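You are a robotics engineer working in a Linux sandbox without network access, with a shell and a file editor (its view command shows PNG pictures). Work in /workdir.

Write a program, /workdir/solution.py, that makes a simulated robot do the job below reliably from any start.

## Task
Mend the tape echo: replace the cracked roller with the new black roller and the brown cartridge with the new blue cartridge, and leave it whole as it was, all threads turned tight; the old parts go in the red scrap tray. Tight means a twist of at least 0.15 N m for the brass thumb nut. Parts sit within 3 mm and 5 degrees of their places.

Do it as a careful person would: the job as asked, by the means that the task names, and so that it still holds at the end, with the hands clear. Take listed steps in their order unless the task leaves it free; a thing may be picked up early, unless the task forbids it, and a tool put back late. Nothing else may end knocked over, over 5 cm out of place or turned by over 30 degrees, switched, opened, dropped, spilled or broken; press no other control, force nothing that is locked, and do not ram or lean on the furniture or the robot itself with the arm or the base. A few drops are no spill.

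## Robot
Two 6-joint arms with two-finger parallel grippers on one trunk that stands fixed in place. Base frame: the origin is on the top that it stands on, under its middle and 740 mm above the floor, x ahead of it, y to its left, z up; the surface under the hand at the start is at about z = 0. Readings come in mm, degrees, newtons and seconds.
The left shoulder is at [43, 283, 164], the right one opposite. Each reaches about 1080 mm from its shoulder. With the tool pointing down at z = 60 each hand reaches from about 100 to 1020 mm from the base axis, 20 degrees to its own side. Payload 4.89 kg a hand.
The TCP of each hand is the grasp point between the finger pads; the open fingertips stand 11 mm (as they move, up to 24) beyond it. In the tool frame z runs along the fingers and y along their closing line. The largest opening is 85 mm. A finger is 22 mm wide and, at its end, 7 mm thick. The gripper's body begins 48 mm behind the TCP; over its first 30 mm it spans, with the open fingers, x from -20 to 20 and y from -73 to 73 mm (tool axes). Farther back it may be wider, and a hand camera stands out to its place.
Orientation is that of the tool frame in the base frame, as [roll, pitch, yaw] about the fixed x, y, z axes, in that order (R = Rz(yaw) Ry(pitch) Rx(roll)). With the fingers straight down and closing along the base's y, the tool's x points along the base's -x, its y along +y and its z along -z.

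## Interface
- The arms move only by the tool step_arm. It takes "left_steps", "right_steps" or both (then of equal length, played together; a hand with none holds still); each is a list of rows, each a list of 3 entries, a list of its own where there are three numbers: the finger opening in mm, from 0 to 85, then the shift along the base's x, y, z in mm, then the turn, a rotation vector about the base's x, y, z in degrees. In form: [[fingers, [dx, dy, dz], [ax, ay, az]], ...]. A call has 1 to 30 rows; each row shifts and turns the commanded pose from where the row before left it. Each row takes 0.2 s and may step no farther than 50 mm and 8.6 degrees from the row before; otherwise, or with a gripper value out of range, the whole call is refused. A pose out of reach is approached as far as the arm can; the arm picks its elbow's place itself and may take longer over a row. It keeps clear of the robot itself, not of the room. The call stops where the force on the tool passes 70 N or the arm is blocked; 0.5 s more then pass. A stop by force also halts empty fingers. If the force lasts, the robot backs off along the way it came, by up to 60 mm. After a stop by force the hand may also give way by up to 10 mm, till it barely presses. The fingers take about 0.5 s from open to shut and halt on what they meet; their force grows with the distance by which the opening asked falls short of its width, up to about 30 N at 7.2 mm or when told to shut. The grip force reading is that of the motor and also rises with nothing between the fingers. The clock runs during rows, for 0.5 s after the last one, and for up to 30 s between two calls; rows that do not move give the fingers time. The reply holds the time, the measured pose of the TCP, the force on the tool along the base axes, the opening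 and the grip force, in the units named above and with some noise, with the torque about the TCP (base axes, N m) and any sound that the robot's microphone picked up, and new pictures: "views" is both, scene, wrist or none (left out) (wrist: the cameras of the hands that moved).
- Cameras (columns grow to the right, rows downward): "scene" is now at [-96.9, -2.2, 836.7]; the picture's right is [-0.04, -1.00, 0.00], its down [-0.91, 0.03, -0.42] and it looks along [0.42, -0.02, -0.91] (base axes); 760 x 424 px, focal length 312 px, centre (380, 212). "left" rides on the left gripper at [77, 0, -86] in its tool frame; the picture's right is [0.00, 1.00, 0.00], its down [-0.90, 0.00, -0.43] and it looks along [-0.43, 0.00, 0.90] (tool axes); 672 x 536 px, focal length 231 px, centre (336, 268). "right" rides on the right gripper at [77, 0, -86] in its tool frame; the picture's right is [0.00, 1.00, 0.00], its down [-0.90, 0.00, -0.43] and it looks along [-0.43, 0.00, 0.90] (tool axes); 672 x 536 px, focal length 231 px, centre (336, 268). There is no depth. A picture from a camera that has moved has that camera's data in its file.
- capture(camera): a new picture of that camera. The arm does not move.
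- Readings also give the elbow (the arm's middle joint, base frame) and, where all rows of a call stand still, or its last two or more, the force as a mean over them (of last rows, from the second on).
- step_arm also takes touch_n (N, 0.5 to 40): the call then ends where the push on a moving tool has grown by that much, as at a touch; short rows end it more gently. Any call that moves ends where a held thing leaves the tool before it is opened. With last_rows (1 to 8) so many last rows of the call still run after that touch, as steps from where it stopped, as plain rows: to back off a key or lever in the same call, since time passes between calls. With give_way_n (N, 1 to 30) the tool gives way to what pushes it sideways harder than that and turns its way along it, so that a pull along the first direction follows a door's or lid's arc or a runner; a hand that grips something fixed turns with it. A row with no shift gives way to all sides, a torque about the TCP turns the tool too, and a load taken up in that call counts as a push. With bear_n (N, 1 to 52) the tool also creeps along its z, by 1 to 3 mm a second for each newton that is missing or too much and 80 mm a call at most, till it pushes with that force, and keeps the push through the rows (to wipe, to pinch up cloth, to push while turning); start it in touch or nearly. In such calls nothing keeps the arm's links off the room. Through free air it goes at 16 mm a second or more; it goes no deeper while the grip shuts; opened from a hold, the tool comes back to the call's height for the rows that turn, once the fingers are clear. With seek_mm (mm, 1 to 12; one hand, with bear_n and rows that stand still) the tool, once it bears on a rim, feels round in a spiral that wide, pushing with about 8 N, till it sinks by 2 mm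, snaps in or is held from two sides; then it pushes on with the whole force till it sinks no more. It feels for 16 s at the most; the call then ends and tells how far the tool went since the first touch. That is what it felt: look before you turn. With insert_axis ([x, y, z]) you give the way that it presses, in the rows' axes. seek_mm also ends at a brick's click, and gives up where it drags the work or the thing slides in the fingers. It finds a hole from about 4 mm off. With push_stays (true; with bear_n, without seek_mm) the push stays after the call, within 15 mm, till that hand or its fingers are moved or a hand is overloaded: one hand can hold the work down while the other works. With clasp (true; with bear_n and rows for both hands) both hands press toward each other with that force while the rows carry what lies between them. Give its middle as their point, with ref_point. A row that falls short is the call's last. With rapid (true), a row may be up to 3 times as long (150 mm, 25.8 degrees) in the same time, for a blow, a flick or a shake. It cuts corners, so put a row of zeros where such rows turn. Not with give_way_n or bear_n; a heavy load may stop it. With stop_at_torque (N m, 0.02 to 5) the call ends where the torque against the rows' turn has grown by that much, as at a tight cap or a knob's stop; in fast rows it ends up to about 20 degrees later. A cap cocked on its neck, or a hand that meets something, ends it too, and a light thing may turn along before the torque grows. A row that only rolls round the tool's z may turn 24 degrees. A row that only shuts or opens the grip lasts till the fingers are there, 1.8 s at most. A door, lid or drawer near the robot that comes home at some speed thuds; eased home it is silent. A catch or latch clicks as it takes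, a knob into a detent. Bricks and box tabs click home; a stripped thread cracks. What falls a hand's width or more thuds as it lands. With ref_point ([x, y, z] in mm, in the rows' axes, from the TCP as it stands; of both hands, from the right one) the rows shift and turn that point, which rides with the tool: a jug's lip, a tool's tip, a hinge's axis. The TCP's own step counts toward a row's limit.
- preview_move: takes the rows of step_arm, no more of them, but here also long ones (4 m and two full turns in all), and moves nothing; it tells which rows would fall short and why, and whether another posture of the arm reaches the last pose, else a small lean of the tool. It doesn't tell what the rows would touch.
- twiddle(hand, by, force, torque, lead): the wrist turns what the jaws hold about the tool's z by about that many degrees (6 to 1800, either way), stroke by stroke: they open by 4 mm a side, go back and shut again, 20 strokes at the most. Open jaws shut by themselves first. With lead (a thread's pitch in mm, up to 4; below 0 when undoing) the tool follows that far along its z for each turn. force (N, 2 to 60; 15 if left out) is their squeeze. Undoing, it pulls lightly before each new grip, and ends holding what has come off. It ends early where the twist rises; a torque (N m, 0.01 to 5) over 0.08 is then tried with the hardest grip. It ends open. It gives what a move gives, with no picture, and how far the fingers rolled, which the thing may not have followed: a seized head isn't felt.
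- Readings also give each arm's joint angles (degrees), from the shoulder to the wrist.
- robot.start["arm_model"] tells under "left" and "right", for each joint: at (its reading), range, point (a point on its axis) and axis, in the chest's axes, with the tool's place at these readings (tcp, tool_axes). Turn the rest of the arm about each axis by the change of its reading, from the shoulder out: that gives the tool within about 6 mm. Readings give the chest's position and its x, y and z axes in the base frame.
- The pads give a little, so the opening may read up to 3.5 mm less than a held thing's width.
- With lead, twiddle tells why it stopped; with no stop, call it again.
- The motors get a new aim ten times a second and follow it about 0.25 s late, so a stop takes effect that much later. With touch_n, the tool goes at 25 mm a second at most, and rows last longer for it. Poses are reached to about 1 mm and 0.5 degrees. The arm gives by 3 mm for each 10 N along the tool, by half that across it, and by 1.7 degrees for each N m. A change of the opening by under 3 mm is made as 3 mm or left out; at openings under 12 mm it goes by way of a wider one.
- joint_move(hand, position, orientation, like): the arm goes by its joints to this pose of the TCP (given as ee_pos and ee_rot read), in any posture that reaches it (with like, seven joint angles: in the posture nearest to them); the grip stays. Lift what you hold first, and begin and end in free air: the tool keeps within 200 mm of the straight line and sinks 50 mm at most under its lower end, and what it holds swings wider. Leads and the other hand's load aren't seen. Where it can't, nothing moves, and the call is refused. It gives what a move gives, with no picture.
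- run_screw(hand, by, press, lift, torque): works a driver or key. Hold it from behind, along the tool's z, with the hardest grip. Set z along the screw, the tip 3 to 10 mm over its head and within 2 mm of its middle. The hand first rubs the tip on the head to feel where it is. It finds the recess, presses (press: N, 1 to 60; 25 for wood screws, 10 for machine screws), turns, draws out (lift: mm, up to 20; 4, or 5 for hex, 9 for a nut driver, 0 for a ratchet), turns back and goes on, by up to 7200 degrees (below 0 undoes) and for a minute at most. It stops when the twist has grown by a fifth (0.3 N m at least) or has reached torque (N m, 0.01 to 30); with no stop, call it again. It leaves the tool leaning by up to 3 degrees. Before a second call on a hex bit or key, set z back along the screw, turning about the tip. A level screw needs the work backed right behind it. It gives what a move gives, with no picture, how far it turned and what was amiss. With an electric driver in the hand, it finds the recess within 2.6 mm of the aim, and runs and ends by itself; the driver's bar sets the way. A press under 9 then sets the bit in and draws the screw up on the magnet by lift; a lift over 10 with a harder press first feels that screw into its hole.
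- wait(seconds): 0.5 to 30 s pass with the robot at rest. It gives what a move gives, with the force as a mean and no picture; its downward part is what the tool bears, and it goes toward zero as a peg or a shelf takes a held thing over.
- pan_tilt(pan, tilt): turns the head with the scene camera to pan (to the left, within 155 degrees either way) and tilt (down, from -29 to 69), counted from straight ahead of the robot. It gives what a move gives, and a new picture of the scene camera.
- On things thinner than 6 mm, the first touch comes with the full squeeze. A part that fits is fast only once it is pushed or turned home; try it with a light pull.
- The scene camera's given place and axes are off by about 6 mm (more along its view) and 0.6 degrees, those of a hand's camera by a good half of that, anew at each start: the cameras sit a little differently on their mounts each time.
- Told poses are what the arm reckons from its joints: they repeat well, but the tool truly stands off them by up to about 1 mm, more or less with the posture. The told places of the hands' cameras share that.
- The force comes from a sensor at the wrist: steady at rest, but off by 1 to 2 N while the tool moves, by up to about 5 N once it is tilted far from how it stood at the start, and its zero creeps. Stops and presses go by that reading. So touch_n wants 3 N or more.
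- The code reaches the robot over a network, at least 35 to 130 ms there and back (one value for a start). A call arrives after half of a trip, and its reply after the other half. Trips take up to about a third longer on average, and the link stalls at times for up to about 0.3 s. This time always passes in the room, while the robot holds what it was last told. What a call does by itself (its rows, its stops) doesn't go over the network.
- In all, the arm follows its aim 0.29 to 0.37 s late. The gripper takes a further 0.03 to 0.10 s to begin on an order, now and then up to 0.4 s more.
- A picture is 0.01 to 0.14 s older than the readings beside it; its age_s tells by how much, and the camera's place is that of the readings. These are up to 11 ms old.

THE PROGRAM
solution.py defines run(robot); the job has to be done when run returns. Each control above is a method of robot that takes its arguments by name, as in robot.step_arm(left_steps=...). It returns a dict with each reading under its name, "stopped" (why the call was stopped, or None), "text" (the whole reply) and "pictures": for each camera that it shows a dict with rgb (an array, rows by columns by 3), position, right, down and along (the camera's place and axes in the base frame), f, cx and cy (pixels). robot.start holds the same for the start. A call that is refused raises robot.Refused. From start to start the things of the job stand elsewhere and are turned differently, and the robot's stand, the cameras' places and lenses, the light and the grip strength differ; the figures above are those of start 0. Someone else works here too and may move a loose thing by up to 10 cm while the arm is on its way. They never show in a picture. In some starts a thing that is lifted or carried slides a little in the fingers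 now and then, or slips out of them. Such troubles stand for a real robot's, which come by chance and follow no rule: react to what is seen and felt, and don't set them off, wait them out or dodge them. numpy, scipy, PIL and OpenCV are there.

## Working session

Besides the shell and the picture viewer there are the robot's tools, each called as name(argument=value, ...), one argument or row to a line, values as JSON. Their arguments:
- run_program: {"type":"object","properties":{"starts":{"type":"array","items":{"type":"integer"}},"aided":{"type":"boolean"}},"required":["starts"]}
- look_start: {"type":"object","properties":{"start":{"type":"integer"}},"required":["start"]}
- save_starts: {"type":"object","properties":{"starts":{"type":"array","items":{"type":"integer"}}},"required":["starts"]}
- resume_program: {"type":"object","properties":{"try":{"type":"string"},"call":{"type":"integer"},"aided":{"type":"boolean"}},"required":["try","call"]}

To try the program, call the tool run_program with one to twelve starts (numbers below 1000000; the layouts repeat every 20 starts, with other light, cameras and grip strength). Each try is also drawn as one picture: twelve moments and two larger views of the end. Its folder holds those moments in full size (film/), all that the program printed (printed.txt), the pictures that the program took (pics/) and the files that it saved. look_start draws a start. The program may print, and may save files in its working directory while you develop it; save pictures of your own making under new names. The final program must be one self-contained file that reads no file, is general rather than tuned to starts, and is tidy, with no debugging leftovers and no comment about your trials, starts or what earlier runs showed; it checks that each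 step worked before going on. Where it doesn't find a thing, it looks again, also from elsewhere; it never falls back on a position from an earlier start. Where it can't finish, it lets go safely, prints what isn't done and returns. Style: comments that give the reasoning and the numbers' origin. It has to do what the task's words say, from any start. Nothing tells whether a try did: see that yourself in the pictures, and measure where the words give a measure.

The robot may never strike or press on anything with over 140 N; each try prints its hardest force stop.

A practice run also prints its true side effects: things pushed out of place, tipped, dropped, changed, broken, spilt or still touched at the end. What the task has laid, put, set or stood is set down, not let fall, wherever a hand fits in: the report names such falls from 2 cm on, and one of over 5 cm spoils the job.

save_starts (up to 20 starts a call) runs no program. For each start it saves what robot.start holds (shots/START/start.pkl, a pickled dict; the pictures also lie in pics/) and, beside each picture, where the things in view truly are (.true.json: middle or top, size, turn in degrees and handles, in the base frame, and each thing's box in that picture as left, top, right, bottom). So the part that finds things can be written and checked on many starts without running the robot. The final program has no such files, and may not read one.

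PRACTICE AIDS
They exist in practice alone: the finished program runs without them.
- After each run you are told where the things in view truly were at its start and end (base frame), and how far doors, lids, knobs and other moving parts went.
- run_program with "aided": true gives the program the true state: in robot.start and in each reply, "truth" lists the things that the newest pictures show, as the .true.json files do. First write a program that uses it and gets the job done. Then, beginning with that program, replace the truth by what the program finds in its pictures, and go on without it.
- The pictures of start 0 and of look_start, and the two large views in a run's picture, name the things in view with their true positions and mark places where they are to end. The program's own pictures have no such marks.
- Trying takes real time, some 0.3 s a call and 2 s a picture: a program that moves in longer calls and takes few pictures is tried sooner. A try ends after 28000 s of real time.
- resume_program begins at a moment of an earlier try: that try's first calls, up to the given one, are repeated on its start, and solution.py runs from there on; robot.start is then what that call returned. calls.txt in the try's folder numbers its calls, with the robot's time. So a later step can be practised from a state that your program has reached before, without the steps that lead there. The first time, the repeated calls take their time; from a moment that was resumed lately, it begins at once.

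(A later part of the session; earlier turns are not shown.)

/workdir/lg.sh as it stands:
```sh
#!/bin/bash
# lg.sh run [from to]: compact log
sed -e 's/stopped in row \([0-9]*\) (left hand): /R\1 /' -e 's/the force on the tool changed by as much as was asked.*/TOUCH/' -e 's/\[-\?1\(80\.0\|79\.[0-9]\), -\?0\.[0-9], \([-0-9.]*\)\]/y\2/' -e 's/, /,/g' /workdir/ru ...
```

View /workdir/runs/024_start12/film.png

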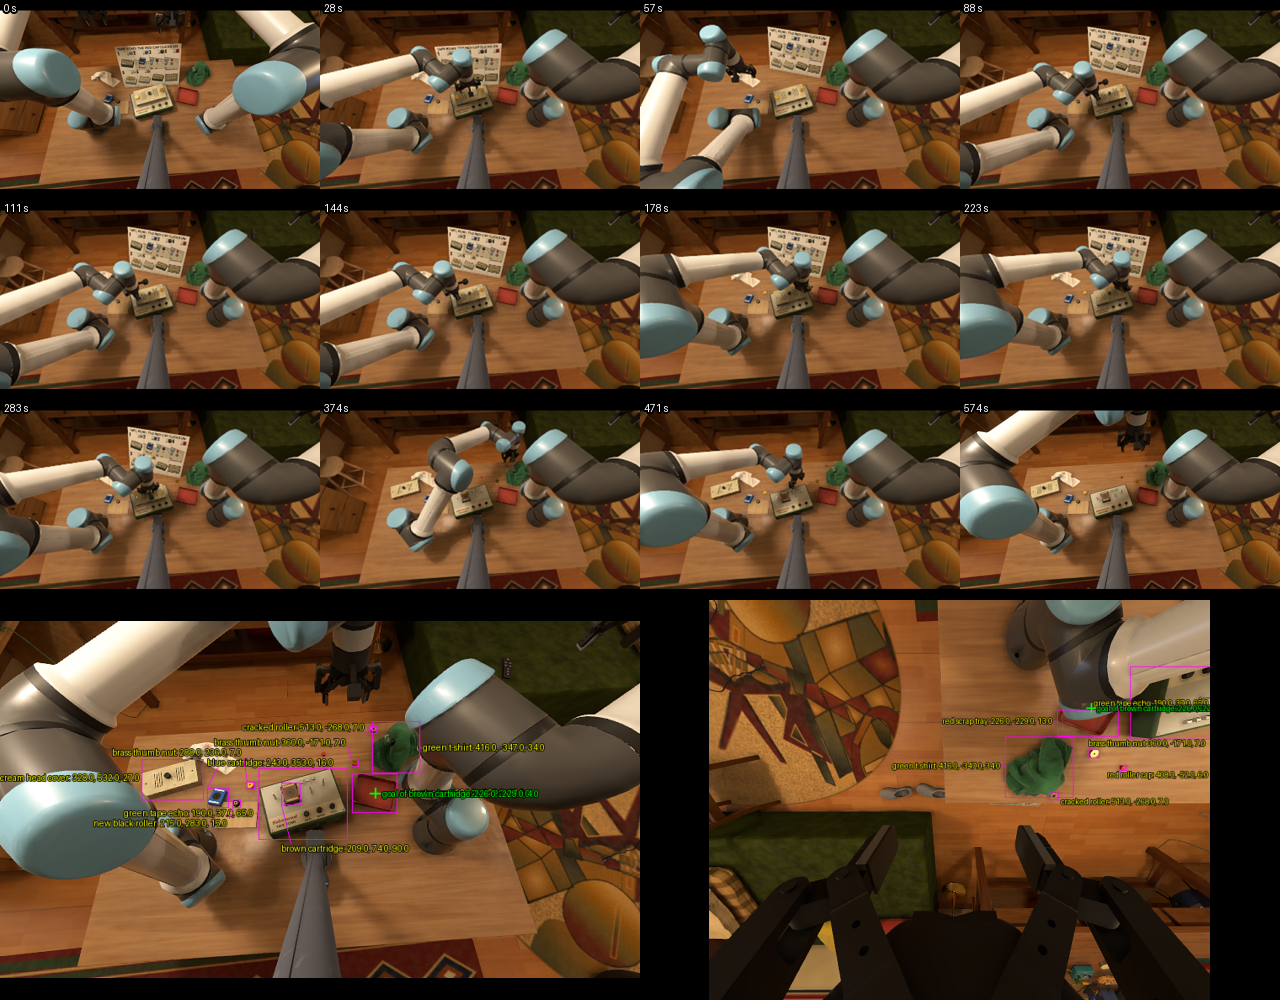

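```bash
cd /workdir && ./lg.sh 024_start12 21 40 | grep -v "step 1[45] \|step [13] "; echo;  ./lg.sh 024_start12 140 215 | cut -c1-150
```

```text
  * 21 calibrate echo 0.93 [189.   36.   -0.4] tilt 0.0 yaw 12.9 | err [ 0.  -0.  -0.4] t0 y-77.0 [ 2.56 -5.14 -4.7   0.03 -0.2   0.23]
22 t38 step 23 [278.2,292.5,165.4] y119.9 F [0.2,0.2,0.3] w 85.2 
24 t40 step 10 [318.0,373.9,186.6] y179.9 F [-0.2,-0.1,0.2] w 85.2 
26 t44 step 11 [469.7,83.7,88.4] y179.8 F [-1.1,1.2,1.0] w 86.0 
28 t46 step 10 [470.3,83.7,121.0] y120.2 F [-0.8,-0.1,-0.3] w 85.2 
  * 29 inspect blue cartridge 0.05 [471.4  84.5  24.3] tilt 0.0 yaw -0.2 | err [ 228.4 -268.5    8.3] t9 y75.0
30 t48 step 6 [491.7,146.1,80.4] y150.3 F [-0.3,0.0,0.7] w 85.2 
32 t52 step 12 [492.3,146.2,90.6] y90.3 F [-0.9,0.7,0.8] w 85.2 
  * 33 inspect blue cartridge 0.04 [493.5 143.5  13.2] tilt 0.0 yaw -1.1 | err [ 250.5 -209.5   -2.8] t9 y75.0
34 t55 step 11 [276.6,248.6,145.1] y149.8 F [0.5,-0.9,-0.1] w 85.2 
36 t57 step 7 [286.4,283.6,242.0] y179.8 F [-0.2,0.0,0.1] w 85.2 
  * 37 inspect new roller 1.00 [215.4 283.3  13.5] tilt 0.0 yaw 0.0 | err [ 0.4  0.3 -1.5] t0 y73.0
38 t60 step 7 [196.5,125.3,188.5] y179.8 F [-0.4,-0.1,0.2] w 85.2 
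40 t62 step 10 [197.8,125.0,188.5] y120.2 F [-0.1,0.0,-0.1] w 85.2 

140 t272 step 18 [359.7,-171.7,71.1] y-120.2 F [-0.4,-0.2,0.3] w 84.8 
  * 141 inspect right thumb nut 0.92 [ 360.  -171.1    8. ] tilt 0.0 yaw 0.1 | err [-0.  -0.1 -0.6] t0 y-113.0
  * 141 done take off the right thumb nut  
142 t275 step 10 [216.3,42.5,216.8] y179.7 F [0.2,-0.1,0.4] w 84.8 
144 t277 step 6 [216.5,42.4,216.7] y-120.3 F [-0.4,-0.1,0.0] w 84.8 
  * 145 inspect cover 0.91 [217.2  43.6 126.5] tilt 0.0 yaw 13.5 | err [ 0.2  0.6 -0.9] t0 y-76.0
147 t280 step 8 [216.6,43.1,182.5] y-166.7 F [0.5,-0.3,0.4] w 35.2 
  * 148 confirm cover 0.92 [217.3  43.3 126.5] tilt 0.0 yaw 13.5 | err [ 0.3  0.3 -0.9] t0 y-76.0
149 t281 step 2 [216.7,43.0,174.3] y-166.6 F [-0.2,0.6,0.3] w 35.2 
150 t283 step 9 touch_n=6 [217.4,42.7,142.4] y-166.6 F [0.2,0.4,-0.3] w 35.2 
  * 151 confirm cover 0.87 [217.1  43.5 126.5] tilt 0.0 yaw 13.5 | err [ 0.1  0.4 -0.9] t0 y-76.0
152 t285 step 3 [217.4,42.7,142.5] y-166.6 F [0.2,0.4,1.8] w 22.0 
153 t288 step 13 touch_n=20 [217.0,43.3,194.0] y-166.6 F [0.1,0.2,-0.9] w 22.0 
155 t295 step 30 [339.2,500.2,232.5] y-165.4 F [-0.5,-0.5,-1.2] w 22.0 
156 t298 step 10 [327.2,531.5,79.1] y-165.4 F [-0.5,0.0,-0.8] w 22.0 
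157 t300 step 6 touch_n=4 [328.3,531.8,62.1] y-165.4 F [-0.2,0.5,1.0] w 22.0 R6 TOUCH
158 t301 step 3 [328.3,531.8,62.1] y-165.4 F [-0.1,0.3,0.7] w 34.5 
159 t303 step 4 [328.2,531.7,102.3] y-165.4 F [-0.1,-0.1,-0.1] w 34.5 
160 t304 step 5 [328.1,531.9,136.1] y-179.8 F [0.0,-0.4,0.0] w 85.2 
162 t307 step 10 [328.2,531.9,135.9] y-120.0 F [-0.5,-0.1,0.0] w 85.2 
  * 163 inspect cover 0.91 [327.7 532.3  46.8] tilt 0.0 yaw 14.8 | err [-0.3  0.3 -0.6] t0 y-75.0
  * 163 done take off the cover  
164 t312 step 19 [207.4,1.7,166.4] y-179.8 F [0.3,0.5,0.6] w 85.2 
166 t315 step 10 [207.4,1.8,166.4] y-119.8 F [-0.2,0.3,0.0] w 85.2 
  * 167 inspect red cap 0.81 [209.7   2.4 101.7] tilt 0.0 yaw 12.8 | err [-0.3  0.4  0.2] t0 y-76.0
169 t318 step 11 [209.3,2.6,162.6] y-166.9 F [0.2,-0.8,0.7] w 29.5 
  * 170 confirm red cap 0.91 [209.5   2.5 101.7] tilt 0.0 yaw 12.8 | err [-0.5  0.5  0.2] t0 y-76.0
171 t319 step 2 [209.4,3.0,154.5] y-166.9 F [-0.3,-1.0,0.2] w 29.5 
172 t321 step 9 touch_n=6 [209.4,2.3,122.4] y-166.9 F [0.8,0.8,0.3] w 29.5 
  * 173 confirm red cap 0.83 [208.8   2.2 101.7] tilt 0.0 yaw 12.8 | err [-1.2  0.2  0.2] t0 y-76.0
174 t323 step 3 [209.4,2.1,122.6] y-166.9 F [1.7,-0.8,1.3] w 16.0 
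175 t325 step 6 touch_n=40 [209.3,2.7,146.5] y-166.9 F [0.2,0.1,0.3] w 16.0  heard: pop
177 t329 step 16 [408.3,-51.7,41.6] y-179.7 F [0.4,0.3,0.3] w 16.0 
178 t331 step 6 touch_n=4 [408.2,-51.7,25.9] y-179.7 F [0.7,0.0,0.8] w 16.0 R6 TOUCH
179 t332 step 3 [408.1,-51.6,25.8] y-179.7 F [0.6,0.0,0.1] w 28.0 
180 t334 step 4 [408.1,-52.0,65.7] y-179.7 F [-0.3,0.4,0.0] w 28.0 
181 t335 step 4 [408.0,-51.8,70.0] y179.9 F [0.3,-0.7,0.0] w 85.2 
183 t338 step 10 [407.9,-51.9,69.8] y-119.9 F [0.5,0.0,0.2] w 85.2 
  * 184 inspect red cap 0.88 [408.  -51.6   5.2] tilt 0.0 yaw 0.3 | err [ 0.   0.4 -0.3] t0 y-89.0
  * 184 done pull off the red cap  
185 t341 step 10 [208.0,1.2,162.4] y179.8 F [-0.3,0.2,0.2] w 85.2 
187 t344 step 10 [207.8,1.2,162.2] y-120.0 F [0.4,0.9,-0.1] w 85.2 
  * 188 inspect cracked roller 0.62 [209.7   2.7  88.6] tilt 0.0 yaw 12.8 | err [-0.3  0.7 -1.4] t0 y-76.0
190 t348 step 13 [209.7,2.9,148.2] y178.0 F [0.4,0.3,0.7] w 38.5 
  * 191 confirm cracked roller 0.72 [209.5   2.7  88.6] tilt 0.0 yaw 12.8 | err [-0.5  0.7 -1.4] t0 y-76.0
192 t350 step 2 [209.7,2.7,140.9] y178.0 F [0.2,-0.1,0.3] w 38.5 
193 t352 step 9 touch_n=6 [209.7,2.8,108.6] y178.0 F [0.0,0.2,0.4] w 38.5 
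  * 194 confirm cracked roller 0.76 [209.3   2.8  88.6] tilt 0.0 yaw 12.8 | err [-0.7  0.8 -1.4] t0 y-76.0
195 t354 step 3 [209.7,2.7,108.8] y178.0 F [0.4,-0.7,0.8] w 24.0 
196 t356 step 6 touch_n=20 [209.5,2.6,132.1] y178.0 F [-0.3,0.0,-0.1] w 24.0 
197 t359 step 15 [229.8,-195.4,132.2] y179.6 F [-0.2,0.5,0.1] w 24.0  left hand out of reach,approached as far as the arm can: row 13 (row 13: the arm
PRINT cracked roller: out of reach; trying again
198 t360 step 3 touch_n=25.0 [229.8,-195.2,141.1] y179.6 F [0.3,0.1,-0.3] w 24.0 
200 t367 step 30 [512.9,-268.6,118.9] y-179.9 F [0.0,-0.1,0.2] w 24.0 
201 t368 step 4 [512.7,-268.6,41.6] y-179.9 F [-0.3,-0.4,-0.3] w 24.0  heard: thud,thud
202 t370 step 6 touch_n=4 [512.7,-268.4,25.8] y-179.9 F [0.5,0.2,0.4] w 24.0 R6 TOUCH
203 t372 step 3 [512.7,-268.4,25.7] y-179.9 F [0.2,0.1,-0.3] w 36.0 
204 t374 step 4 [512.4,-268.2,65.7] y-179.9 F [0.8,-0.4,-0.2] w 36.0 
205 t378 step 20 [511.6,-267.9,76.7] y119.9 F [0.5,0.2,0.4] w 85.2 
207 t381 step 10 [512.2,-267.9,70.4] y59.7 F [0.1,0.2,0.4] w 85.2 
  * 208 inspect cracked roller 0.56 [ 375.1 -172.4   16.3] tilt 73.4 yaw 177.0 | err [-137.9   95.6    9.3] t0 y-74.0
209 t386 step 13 [374.4,-172.0,81.3] y119.9 F [0.2,0.0,-0.1] w 85.2 
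211 t388 step 6 [374.5,-172.1,81.1] y59.9 F [0.6,-1.2,0.3] w 85.2 
  * 212 inspect cracked roller 0.38 [ 363.6 -151.9    3.9] tilt 88.8 yaw 2.7 | err [-149.4  116.1   -3.1] t0 y-74.0
213 t393 step 20 [429.4,400.1,500.4] y179.8 F [0.6,-0.3,-0.2] w 85.2 
215 t396 step 10 [429.7,120.0,499.9] y179.8 F [-0.2,0.5,0.1] w 85.2 
```

```bash
cd /workdir; wc -l src/*; cat build.sh; cat src/a_geom.py src/b_fit.py
```

```text
  135 src/a_geom.py
  192 src/b_fit.py
  181 src/c_models.py
  226 src/f_bench.py
  185 src/m_arm.py
  326 src/n_hand.py
  319 src/p_job.py
   57 src/z_dev.py
 1621 total
#!/bin/bash
# build.sh [final | extra.py]
cd /workdir
if [ "$1" = final ]; then cat src/[a-y]_*.py | grep -v '^ *note(' > solution.py; else cat src/[a-z]_*.py $1 > solution.py; fi
python3 -m py_compile solution.py && wc -l solution.py
import functools
import itertools

import cv2
import numpy as np
from numpy.linalg import inv, norm
from scipy.spatial.transform import Rotation


# ---------------------------------------------------------------------------------------------
# Frames and boxes. A pose is a 4 x 4 matrix in mm; a solid is (pose, [[low corner, high corner]]).
# ---------------------------------------------------------------------------------------------

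X, Y, Z = np.eye(3)


def shift(x=0., y=0., z=0.):
    pose = np.eye(4)
    pose[:3, 3] = x, y, z
    return pose


def turn(axis, degrees):
    pose = np.eye(4)
    pose[:3, :3] = Rotation.from_rotvec(np.asarray(axis, float) * degrees, degrees=True).as_matrix()
    return pose


def twist(six):
    """Pose from a shift (mm) and a rotation vector (degrees)."""
    return shift(*six[:3]) @ turn(six[3:], 1)


def untwist(pose):
    return np.r_[pose[:3, 3], Rotation.from_matrix(pose[:3, :3]).as_rotvec(degrees=True)]


def carry(pose, points):
    return np.asarray(points, float) @ pose[:3, :3].T + pose[:3, 3]


def unit(v):
    return v / np.maximum(norm(v, axis=-1, keepdims=True), 1e-9)


def angle(a, b):
    return np.degrees(np.arccos(np.clip(unit(a) @ unit(b), -1, 1)))


def wrap(degrees, period=360):
    return (degrees + period / 2) % period - period / 2


def heading(pose):
    return np.degrees(np.arctan2(pose[1, 0], pose[0, 0]))


def standing(point, yaw=0.):
    return shift(*point) @ turn(Z, yaw)


def tilt(pose):
    return angle(pose[:3, 2], Z)


def raised(pose, by):
    return shift(z=by) @ pose


def tipped(axis):
    """The least rotation that takes z to this axis."""
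    hinge = np.cross(Z, axis)
    return turn(unit(hinge) if norm(hinge) > 1e-6 else X, angle(Z, axis))


def boxes(*rows):
    """Boxes from rows of (x from, x to, y from, y to, z from, z to)."""
    return np.sort(np.array(rows, float).reshape(-1, 3, 2)).transpose(0, 2, 1)


def hull_points(shape, pitch):
    """Points all over the faces of these boxes, at most pitch apart."""
    found = []
    for low, high in shape:
        lines = [np.linspace(a, b, int(np.ceil((b - a) / pitch)) + 1) for a, b in zip(low, high)]
        grid = np.stack(np.meshgrid(*lines), -1).reshape(-1, 3)
        found.append(grid[((grid == low) | (grid == high)).any(1)])
    return np.vstack(found)


def clearance(points, solids):
    """Least distance from the points to the solids; below 0 inside one."""
    least = np.inf
    for pose, shape in solids:
        local = carry(inv(pose), points)[:, None]
        out = np.maximum(shape[:, 0] - local, local - shape[:, 1])
        least = min(least, (norm(np.maximum(out, 0), axis=2) + np.minimum(out.max(2), 0)).min())
    return least


def hidden(points, eye, solids):
    """Which points have a solid between them and the eye."""
    blocked = np.zeros(len(points), bool)
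    for pose, shape in solids:
        start = (eye - pose[:3, 3]) @ pose[:3, :3]
        pace = 1 / (pose[:3, :3].T @ (points - eye).T + 1e-9)
        a, b = (pace * (shape[:, side, :, None] - start[:, None]) for side in (0, 1))
        enter, leave = np.minimum(a, b).max(1), np.maximum(a, b).min(1)
        blocked |= ((enter < leave) & (enter < 0.99) & (enter > 0)).any(0)
    return blocked


# ---------------------------------------------------------------------------------------------
# The hand
# ---------------------------------------------------------------------------------------------

DOWN = turn(Y, 180)  # fingers down, closing along y, the camera on the robot's side
CAMERA = np.array([77., 0, -86])


def fingertip(opening):
    """How far the tips stand beyond the TCP: they swing on 57 mm links, 11 mm out when open."""
    return np.sqrt(57.15 ** 2 - (opening / 2 - 5.3) ** 2) - 32.4


def hand_shape(opening):
    """Pads, knuckles, links, palm, body and camera in the tool frame, as measured from the side."""
    tip, pad = fingertip(opening), opening / 2
    rows = [(-20, 20, -42, 42, -95, -48), (-38, 38, -38, 38, -200, -95), (38, 97, -21, 21, -122, -78)]
    for s in (1, -1):
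        rows += [(-11, 11, s * pad, s * (pad + 8), tip - 20, tip),
                 (-11, 11, s * pad, s * (pad + 13), tip - 42, tip - 20),
                 (-14, 14, s * (pad - 2), s * (pad + 31), tip - 58, tip - 42),
                 (-20, 20, s * 10, s * min(pad + 44, 74), -90, tip - 55)]
    return boxes(*rows)


# ---------------------------------------------------------------------------------------------
# Pictures, and fitting a model's edges to them
# ---------------------------------------------------------------------------------------------

# An edge sample is a row: point (3), tangent (3), outward direction (3), kind, half width.
# ANY is a step of any colour, DARK and LIGHT say how the inside looks, STRIPE is a thin dark line.
ANY, DARK, LIGHT, STRIPE = range(4)
EDGE_SEEN = 0.07  # contrast across 2 px that stands clear of the grain of wood and sensor


def samples(points, tangent, outward, kind, half_width=0.):
    rows = np.empty((len(points), 11))
    rows[:, :3], rows[:, 3:6], rows[:, 6:9], rows[:, 9:] = points, tangent, outward, (kind, half_width)
    return rows


def segment(a, b, outward, kind, pitch, half_width=0.):
    a, b = np.array(a, float), np.array(b, float)
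    count = max(2, int(norm(b - a) / pitch))
    at = (np.arange(count)[:, None] + 0.5) / count
    return samples(a + at * (b - a), unit(b - a), outward, kind, half_width)


def circle(centre, radius, kind, count, half_width=0.):
    at = (np.arange(count) + 0.5) * 2 * np.pi / count
    out = np.c_[np.cos(at), np.sin(at), 0 * at]
    return samples(centre + radius * out, np.cross(Z, out), out, kind, half_width)


def rectangle(centre, half_x, half_y, kind, pitch, corner=0.):
    sides = []
    for out, along, depth, half in ((X, Y, half_x, half_y), (Y, X, half_y, half_x)):
        for s in (1, -1):
            middle, reach = centre + s * depth * out, (half - corner) * along
            sides.append(segment(middle - reach, middle + reach, s * out, kind, pitch))
    return np.vstack(sides)


def cylinder(eye, centre, radius, height, kind, count, crease=False):
    """The outline of an upright cylinder as seen from the eye; with crease, all the near face's rim."""
    to_eye, found = eye - centre, []
    for s in (1, -1):
        rim = circle(centre + s * height / 2 * Z, radius, kind, count)
        side_seen = rim[:, 6:9] @ to_eye > radius
        face_seen = s * to_eye[2] > height / 2
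        found.append(rim[(side_seen != face_seen) | (face_seen and crease)])
    distance = norm(to_eye[:2])
    if distance > 1.5 * radius:
        for s in (1, -1):
            out = turn(Z, s * np.degrees(np.arccos(radius / distance)))[:3, :2] @ unit(to_eye[:2])
            middle = centre + radius * out
            found.append(segment(middle - 0.4 * height * Z, middle + 0.4 * height * Z, out, kind, 2.5))
    return np.vstack(found)


def block(eye, centre, half, kind, pitch, fillet=0.):
    """The outline of a box with rounded edges as seen from the eye."""
    to_eye, axes, half, found = eye - centre, np.eye(3), np.array(half, float), []
    for i, j, k in ((0, 1, 2), (1, 2, 0), (2, 0, 1)):
        for s, t in itertools.product((1, -1), repeat=2):
            if (s * to_eye[i] > half[i]) == (t * to_eye[j] > half[j]):
                continue
            core = centre + s * (half[i] - fillet) * axes[i] + t * (half[j] - fillet) * axes[j]
            out = unit(np.cross(axes[k], eye - core))
            out *= np.sign(s * out[i] + t * out[j])
            reach = (half[k] - fillet - 1) * axes[k]
            found.append(segment(core + fillet * out - reach, core + fillet * out + reach, out, kind, pitch))
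    return np.vstack(found)


class View:
    """One picture, with the camera's place and the solids that stand in its way."""

    def __init__(self, picture, mount, blockers=()):
        self.rgb = cv2.GaussianBlur(picture['rgb'].astype(np.float32), (0, 0), 0.6)
        self.f, self.centre = picture['f'], np.array([picture['cx'], picture['cy']]) - 0.5
        self.told = shift(*picture['position'])
        axes = np.array([picture[k] for k in ('right', 'down', 'along')]).T
        self.told[:3, :3] = Rotation.from_matrix(axes).as_matrix()
        self.pose = self.told @ mount
        self.blockers, self.masks = list(blockers), {}

    @property
    def eye(self):
        return self.pose[:3, 3]

    def tint(self):
        """Logarithms of red over green, of green over blue, and of the brightness, and the shade.

        A camera's gain and colour cast only add a constant to these.
        """
        level = np.log(self.rgb + 6)
        light = level.mean(2)
        around = cv2.medianBlur((light * 40).astype(np.uint8), 71) / np.float32(40)
        return np.dstack([-np.diff(level, axis=2), light, around - light])

    def project(self, points):
        local = carry(inv(self.pose), points)
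        return self.centre + self.f * local[..., :2] / np.maximum(local[..., 2:], 1e-3)

    def ray(self, pixel):
        return self.pose[:3, :3] @ unit(np.r_[(np.asarray(pixel) - self.centre) / self.f, 1])

    def at_height(self, pixel, z):
        way = self.ray(pixel)
        return self.eye + way * (z - self.eye[2]) / min(way[2], -1e-3)

    def sees(self, points, solids=(), border=3):
        pixels = self.project(points)
        inside = ((pixels > border) & (pixels < np.array(self.rgb.shape[1::-1]) - 1 - border)).all(1)
        return inside & ~hidden(points, self.eye, self.blockers + list(solids))

    def pick(self, layer, pixels):
        pixels = np.clip(pixels, -9, 9999).astype(np.float32)
        return cv2.remap(layer, pixels[..., 0], pixels[..., 1], cv2.INTER_LINEAR)

    def find_edges(self, pixels, normals, kinds, half_widths, reach):
        """Offset along each normal (px) and contrast of the best edge of its kind within reach."""
        gap = np.clip(np.round(2 * half_widths), 2, 8).astype(int)[:, None]
        last = int(2 * reach) + 1
        at = np.arange(-last - 10, last + 11) / 2
        along = normals[:, ::-1] * (1, -1)
        lines = pixels[:, None] + at[:, None] * normals[:, None]
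        profile = sum(self.pick(self.rgb, lines + k * along[:, None]) for k in (-1, 0, 1)) / 3
        step = (profile[:, 4:] - profile[:, :-4]) / (profile[:, 6:-6].mean((1, 2), keepdims=True) + 25)
        rise, rows, at = step.mean(2), np.arange(len(step))[:, None], at[10:-10]
        index = np.arange(len(at)) + 8
        contrast = np.choose(kinds[:, None].astype(int), [
            norm(step[:, index], axis=2) / np.sqrt(3), rise[:, index], -rise[:, index],
            np.minimum(rise[rows, index + gap], -rise[rows, index - gap])
            + (rise[rows, index + gap] - rise[rows, index - gap]) / 2])
        middle, before, after = contrast[:, 1:-1], contrast[:, :-2], contrast[:, 2:]
        peaks = np.where((middle >= before) & (middle >= after), np.maximum(middle, 0), 0)
        best = (rows[:, 0], (np.sqrt(peaks) * np.exp(-(at[1:-1] / reach) ** 2 / 2)).argmax(1))
        bend = np.minimum(before[best] + after[best] - 2 * middle[best], -1e-6)
        return at[1:-1][best[1]] + np.clip((before[best] - after[best]) / bend, -1, 1) / 4, peaks[best]


def match(view, model, pose, reach, solids=()):
    """Pair the model's visible edge samples with the picture's edges.

    Returns the samples, their offsets (px), contrasts, and how each offset answers a small shift
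    of its point in the camera's axes.
    """
    rows = model(carry(inv(pose), view.eye))
    rows = rows[view.sees(carry(pose, rows[:, :3]), solids)]
    if not len(rows):
        return rows, np.zeros(0), np.zeros(0), np.zeros((0, 3))
    to_camera = inv(view.pose) @ pose
    points, rotation = carry(to_camera, rows[:, :3]), to_camera[:3, :3]
    across = np.cross(points, rows[:, 3:6] @ rotation.T)
    outward = (across * (rows[:, 6:9] @ rotation.T)).sum(1, keepdims=True)
    across *= np.where(outward < 0, -1, 1) / np.maximum(norm(across[:, :2], axis=1, keepdims=True), 1e-9)
    gain = across * view.f / points[:, 2:]
    half_widths = rows[:, 10] * (gain * (rows[:, 6:9] @ rotation.T)).sum(1)
    pixels = view.centre + view.f * points[:, :2] / points[:, 2:]
    return (rows, *view.find_edges(pixels, across[:, :2], rows[:, 9], half_widths, reach), gain)


def fit(views, model, pose, slack, reaches=(6, 4, 3, 2, 2, 1.5), solids=(), mount_slack=None):
    """Move the pose till the model's edges lie on those of the pictures (robust Gauss-Newton).

    slack is how far the pose may be off: mm along, then degrees about its own axes. With
    mount_slack the camera's seat on the hand is fitted too, and the views are corrected by it.
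    Returns the pose and the share of the model's visible edges that were found where it puts them.
    """
    first, seat = pose, np.eye(4)
    stiffness = 1 / np.r_[slack, mount_slack or [1e-4] * 6] ** 2
    for reach in reaches:
        normal, pull = np.diag(stiffness), -stiffness * np.r_[untwist(inv(first) @ pose), untwist(seat)]
        for view in views:
            rows, offset, contrast, gain = match(view, model, pose, reach, solids)
            to_camera = inv(view.pose) @ pose
            own = gain @ to_camera[:3, :3]
            slope = np.c_[own, np.radians(np.cross(rows[:, :3], own)),
                          -gain, -np.radians(np.cross(carry(to_camera, rows[:, :3]), gain))]
            weight = np.clip(contrast / EDGE_SEEN - 0.5, 0, 1) / (1 + (offset / (0.4 * reach)) ** 2)
            normal, pull = normal + slope.T * weight @ slope, pull + slope.T * weight @ offset
        step = np.linalg.solve(normal, pull)
        pose, seat = pose @ twist(step[:6]), seat @ twist(step[6:])
        for view in views if mount_slack else ():
            view.pose = view.pose @ twist(step[6:])
    return pose, support(views, model, pose, solids)


def support(views, model, pose, solids=()):
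    found = np.concatenate([np.clip(contrast / EDGE_SEEN - 0.5, 0, 1) * np.exp(-(offset / 1.1) ** 4)
                            for _, offset, contrast, _ in (match(v, model, pose, 2, solids) for v in views)])
    return found.sum() / max(len(found), 20)
```

```bash
cd /workdir; cat src/c_models.py
```

```text
# ---------------------------------------------------------------------------------------------
# The tape echo. Its frame lies on the table under its middle: x to the back, y to the left.
# All measures (mm) were taken from calibrated pictures of the device and its parts.
# ---------------------------------------------------------------------------------------------

DECK = 80.
CONTROLS = [np.array([-54.9, y, DECK]) for y in (0, -45, -90)]
ECHO = boxes((-90, 90, -135, 135, 0, DECK), (-65, -45, -100, 10, DECK, 92),  # body, controls
             (25, 31, 82, 88, DECK, 130), (25, 31, -88, -82, DECK, 130),  # studs
             (9, 13, -40, -36, DECK, 105), (24, 30, -41, -35, DECK, 96),  # roller post, capstan
             (51, 63, -66, -10, DECK, 96),  # tape heads
             *[(28 + s * 34, 28 + s * 36.5, 3.6, 60.4, DECK, 88) for s in (1, -1)],  # cartridge brackets
             *[(28 + s * 12, 28 + s * 34, y, y + 2.6, DECK, 88) for s in (1, -1) for y in (3.6, 57.8)])
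TRAY_FLOOR = 4.
TRAY = boxes((-60, 60, -75, 75, 0, TRAY_FLOOR), *[(s * 56, s * 60, -75, 75, 0, 25) for s in (1, -1)],
             *[(-60, 60, s * 71, s * 75, 0, 25) for s in (1, -1)])
BOARD = boxes((-50, 50, -75, 75, 0, 8))
TABLE = (np.eye(4), boxes((-2000, 2000, -2000, 2000, -500, 0)))


def deck_edges(eye):
    """What is printed or fixed on the deck and shows with the cover on or off."""
    found = [rectangle(DECK * Z, 82, 126.8, LIGHT, 5, 4)]
    for place in CONTROLS:
        found += [circle(place, 13.3, STRIPE, 32, 0.3), cylinder(eye, place + 2.6 * Z, 9.25, 8, DARK, 24)]
    return np.vstack(found)


def tray_edges(eye):
    return block(eye, 12.5 * Z, (60, 75, 12.5), ANY, 6, 3)


def board_edges(eye):
    return rectangle(8 * Z, 50, 75, LIGHT, 6, 3)


def placed(model, pose):
    """A model's edges in the frame in which it has this pose."""
    def edges(eye):
        rows = model(carry(inv(pose), eye))
        rows[:, :9] = (rows[:, :9].reshape(-1, 3) @ pose[:3, :3].T).reshape(-1, 9)
        rows[:, :3] += pose[:3, 3]
        return rows
    return edges


def joined(*models):
    return lambda eye: np.vstack([model(eye) for model in models])


# ---------------------------------------------------------------------------------------------
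# The loose parts. A part's frame lies where the pads pinch it, with the echo's axes when seated.
# ---------------------------------------------------------------------------------------------

ORIGIN = np.zeros(3)


def nut_edges(eye):
    """A knurled wheel with a bore, and a hub underneath."""
    found = [cylinder(eye, ORIGIN, 12.9, 9.1, ANY, 40, crease=True)]
    if eye[2] > 30:
        found.append(circle(4.55 * Z, 2.6, ANY, 10))
    if eye[2] < -30:
        found.append(circle(-8.15 * Z, 2.6, ANY, 10))
    return np.vstack(found)


def cap_edges(eye):
    found = [cylinder(eye, ORIGIN, 8, 10, ANY, 32, crease=True)]
    if eye[2] < -30:
        found.append(circle(-5 * Z, 2.6, DARK, 12))
    return np.vstack(found)


def roller_edges(eye):
    """A tyre round a brass bush."""
    found = [cylinder(eye, ORIGIN, 12.3, 13, DARK, 40)]
    if abs(eye[2]) > 30:
        found.append(circle(6.5 * np.sign(eye[2]) * Z, 6.2, ANY, 16))
    return np.vstack(found)


def cartridge_edges(eye):
    """A rounded box with two labels and a reel on top."""
    found = [block(eye, ORIGIN, (33.2, 25.5, 10), ANY, 3, 4.6)]
    if eye[2] > 30:
        found += [rectangle(np.array([x, 0, 10]), 2.8, 19.1, LIGHT, 4, 0.8) for x in (-25.7, 25.7)]
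        found.append(circle(10 * Z, 15.4, DARK, 24))
    return np.vstack(found)


def cover_marks(eye):
    """The cover's mushroom knob and the eight slots in its lid."""
    found = [cylinder(eye, ORIGIN, 10.7, 9.8, DARK, 32)]
    for y in (-52, -44, -36, -28, 28, 36, 44, 52):
        found += [segment((-27, y, -11.5), (27, y, -11.5), Y, STRIPE, 4, 1.),
                  samples(np.array([[-29.9, y, -11.5], [29.9, y, -11.5]]), Y, [-X, X], DARK)]
    return np.vstack(found)


def cover_edges(eye):
    outline = block(eye, -29.4 * Z, (50, 100, 18), ANY, 8)
    return np.vstack([outline, cover_marks(eye)]) if eye[2] > 10 else outline


# A paint tells a part's pixels by their tint against the table's wood (see View.tint), and by
# their shade: how much darker they are than what lies round them.
def brass(red, yellow, light, shade):
    glaring = (yellow < -0.33) & (light > 0.25)
    return ((yellow > 0.45) & (red < 0.25)) | glaring


def scarlet(red, yellow, light, shade):
    return (red > 0.35) & (yellow < 0.2)


def blue(red, yellow, light, shade):
    return (yellow < -0.42) & (red < -0.3) & (light < 0.3)


def black(red, yellow, light, shade):
    return (light < -0.45) & (shade > 0.4) & (red < 0.15)


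def brown(red, yellow, light, shade):
    return (shade > 0.25) & (red > -0.15) & (red < 0.35)


def wood(red, yellow, light, shade):
    return (abs(red) < 0.13) & (abs(yellow) < 0.15) & (light > -0.9)


class Kind:
    """What all parts of one make have in common."""

    def __init__(self, edges, paint, shape, width, depth, is_round=True, two_sided=False):
        self.edges, self.paint, self.shape = edges, paint, boxes(*shape)
        self.width = width  # between the pads
        self.depth = depth  # how far below the part's origin the fingertips go
        self.is_round, self.two_sided = is_round, two_sided
        self.foot = -self.shape[:, 0, 2].min()
        self.points = hull_points(self.shape, 12)
        if is_round:
            flat = self.points[:, :2]
            flat[:] = unit(flat) * abs(flat).max(1, keepdims=True)

    def attitudes(self):
        """Ways to lie from which an edge fit reaches any other, the likely ones first."""
        if self.is_round:
            leaning = [turn(Z, yaw) @ turn(Y, tilt) for tilt in (35, 90) for yaw in range(0, 360, 45)]
            return [np.eye(4), turn(Y, 180)] + leaning
        faces = np.eye(4), turn(Y, 180), turn(X, 90), turn(Y, 90)
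        return [turn(Z, yaw) @ face for face in faces for yaw in range(0, 180, 15)]

    def grip(self, spin=0., pitch=0., depth=None, side=0.):
        """The tool's pose in the part's frame; without pitch it comes straight from above."""
        reach = fingertip(self.span(spin)) - (self.depth if depth is None else depth)
        return turn(Z, spin) @ turn(Y, pitch) @ shift(side, 0, reach) @ DOWN

    def span(self, spin):
        """The width between the pads; only a cartridge is wider one way than the other."""
        return 2 * self.shape[0, 1, 0] if abs(wrap(spin, 180)) > 45 else self.width


NUT = Kind(nut_edges, brass, [(-13, 13, -13, 13, -4.6, 4.6), (-6, 6, -6, 6, -8.15, 0)], 26, 5.8)
CAP = Kind(cap_edges, scarlet, [(-8, 8, -8, 8, -5, 5.5)], 16, 3.8)
ROLLERS = [Kind(roller_edges, paint, [(-12.3, 12.3, -12.3, 12.3, -6.5, 6.5)], 24, 4.8, two_sided=True)
           for paint in (brown, black)]
CARTRIDGES = [Kind(cartridge_edges, paint, [(-33, 33, -25, 25, -10, 10)], 50, 3, is_round=False)
              for paint in (brown, blue)]
COVER = Kind(cover_edges, black, [(-10.7, 10.7, -10.7, 10.7, -5, 5), (-50, 50, -100, 100, -47.4, -11.4)],
             21, 8.5, is_round=False)


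class Part:
    """One loose part: its place on the echo, and where it was last seen (None if unknown)."""

    def __init__(self, name, kind, seat):
        self.name, self.kind, self.seat, self.pose = name, kind, shift(*seat), None
```

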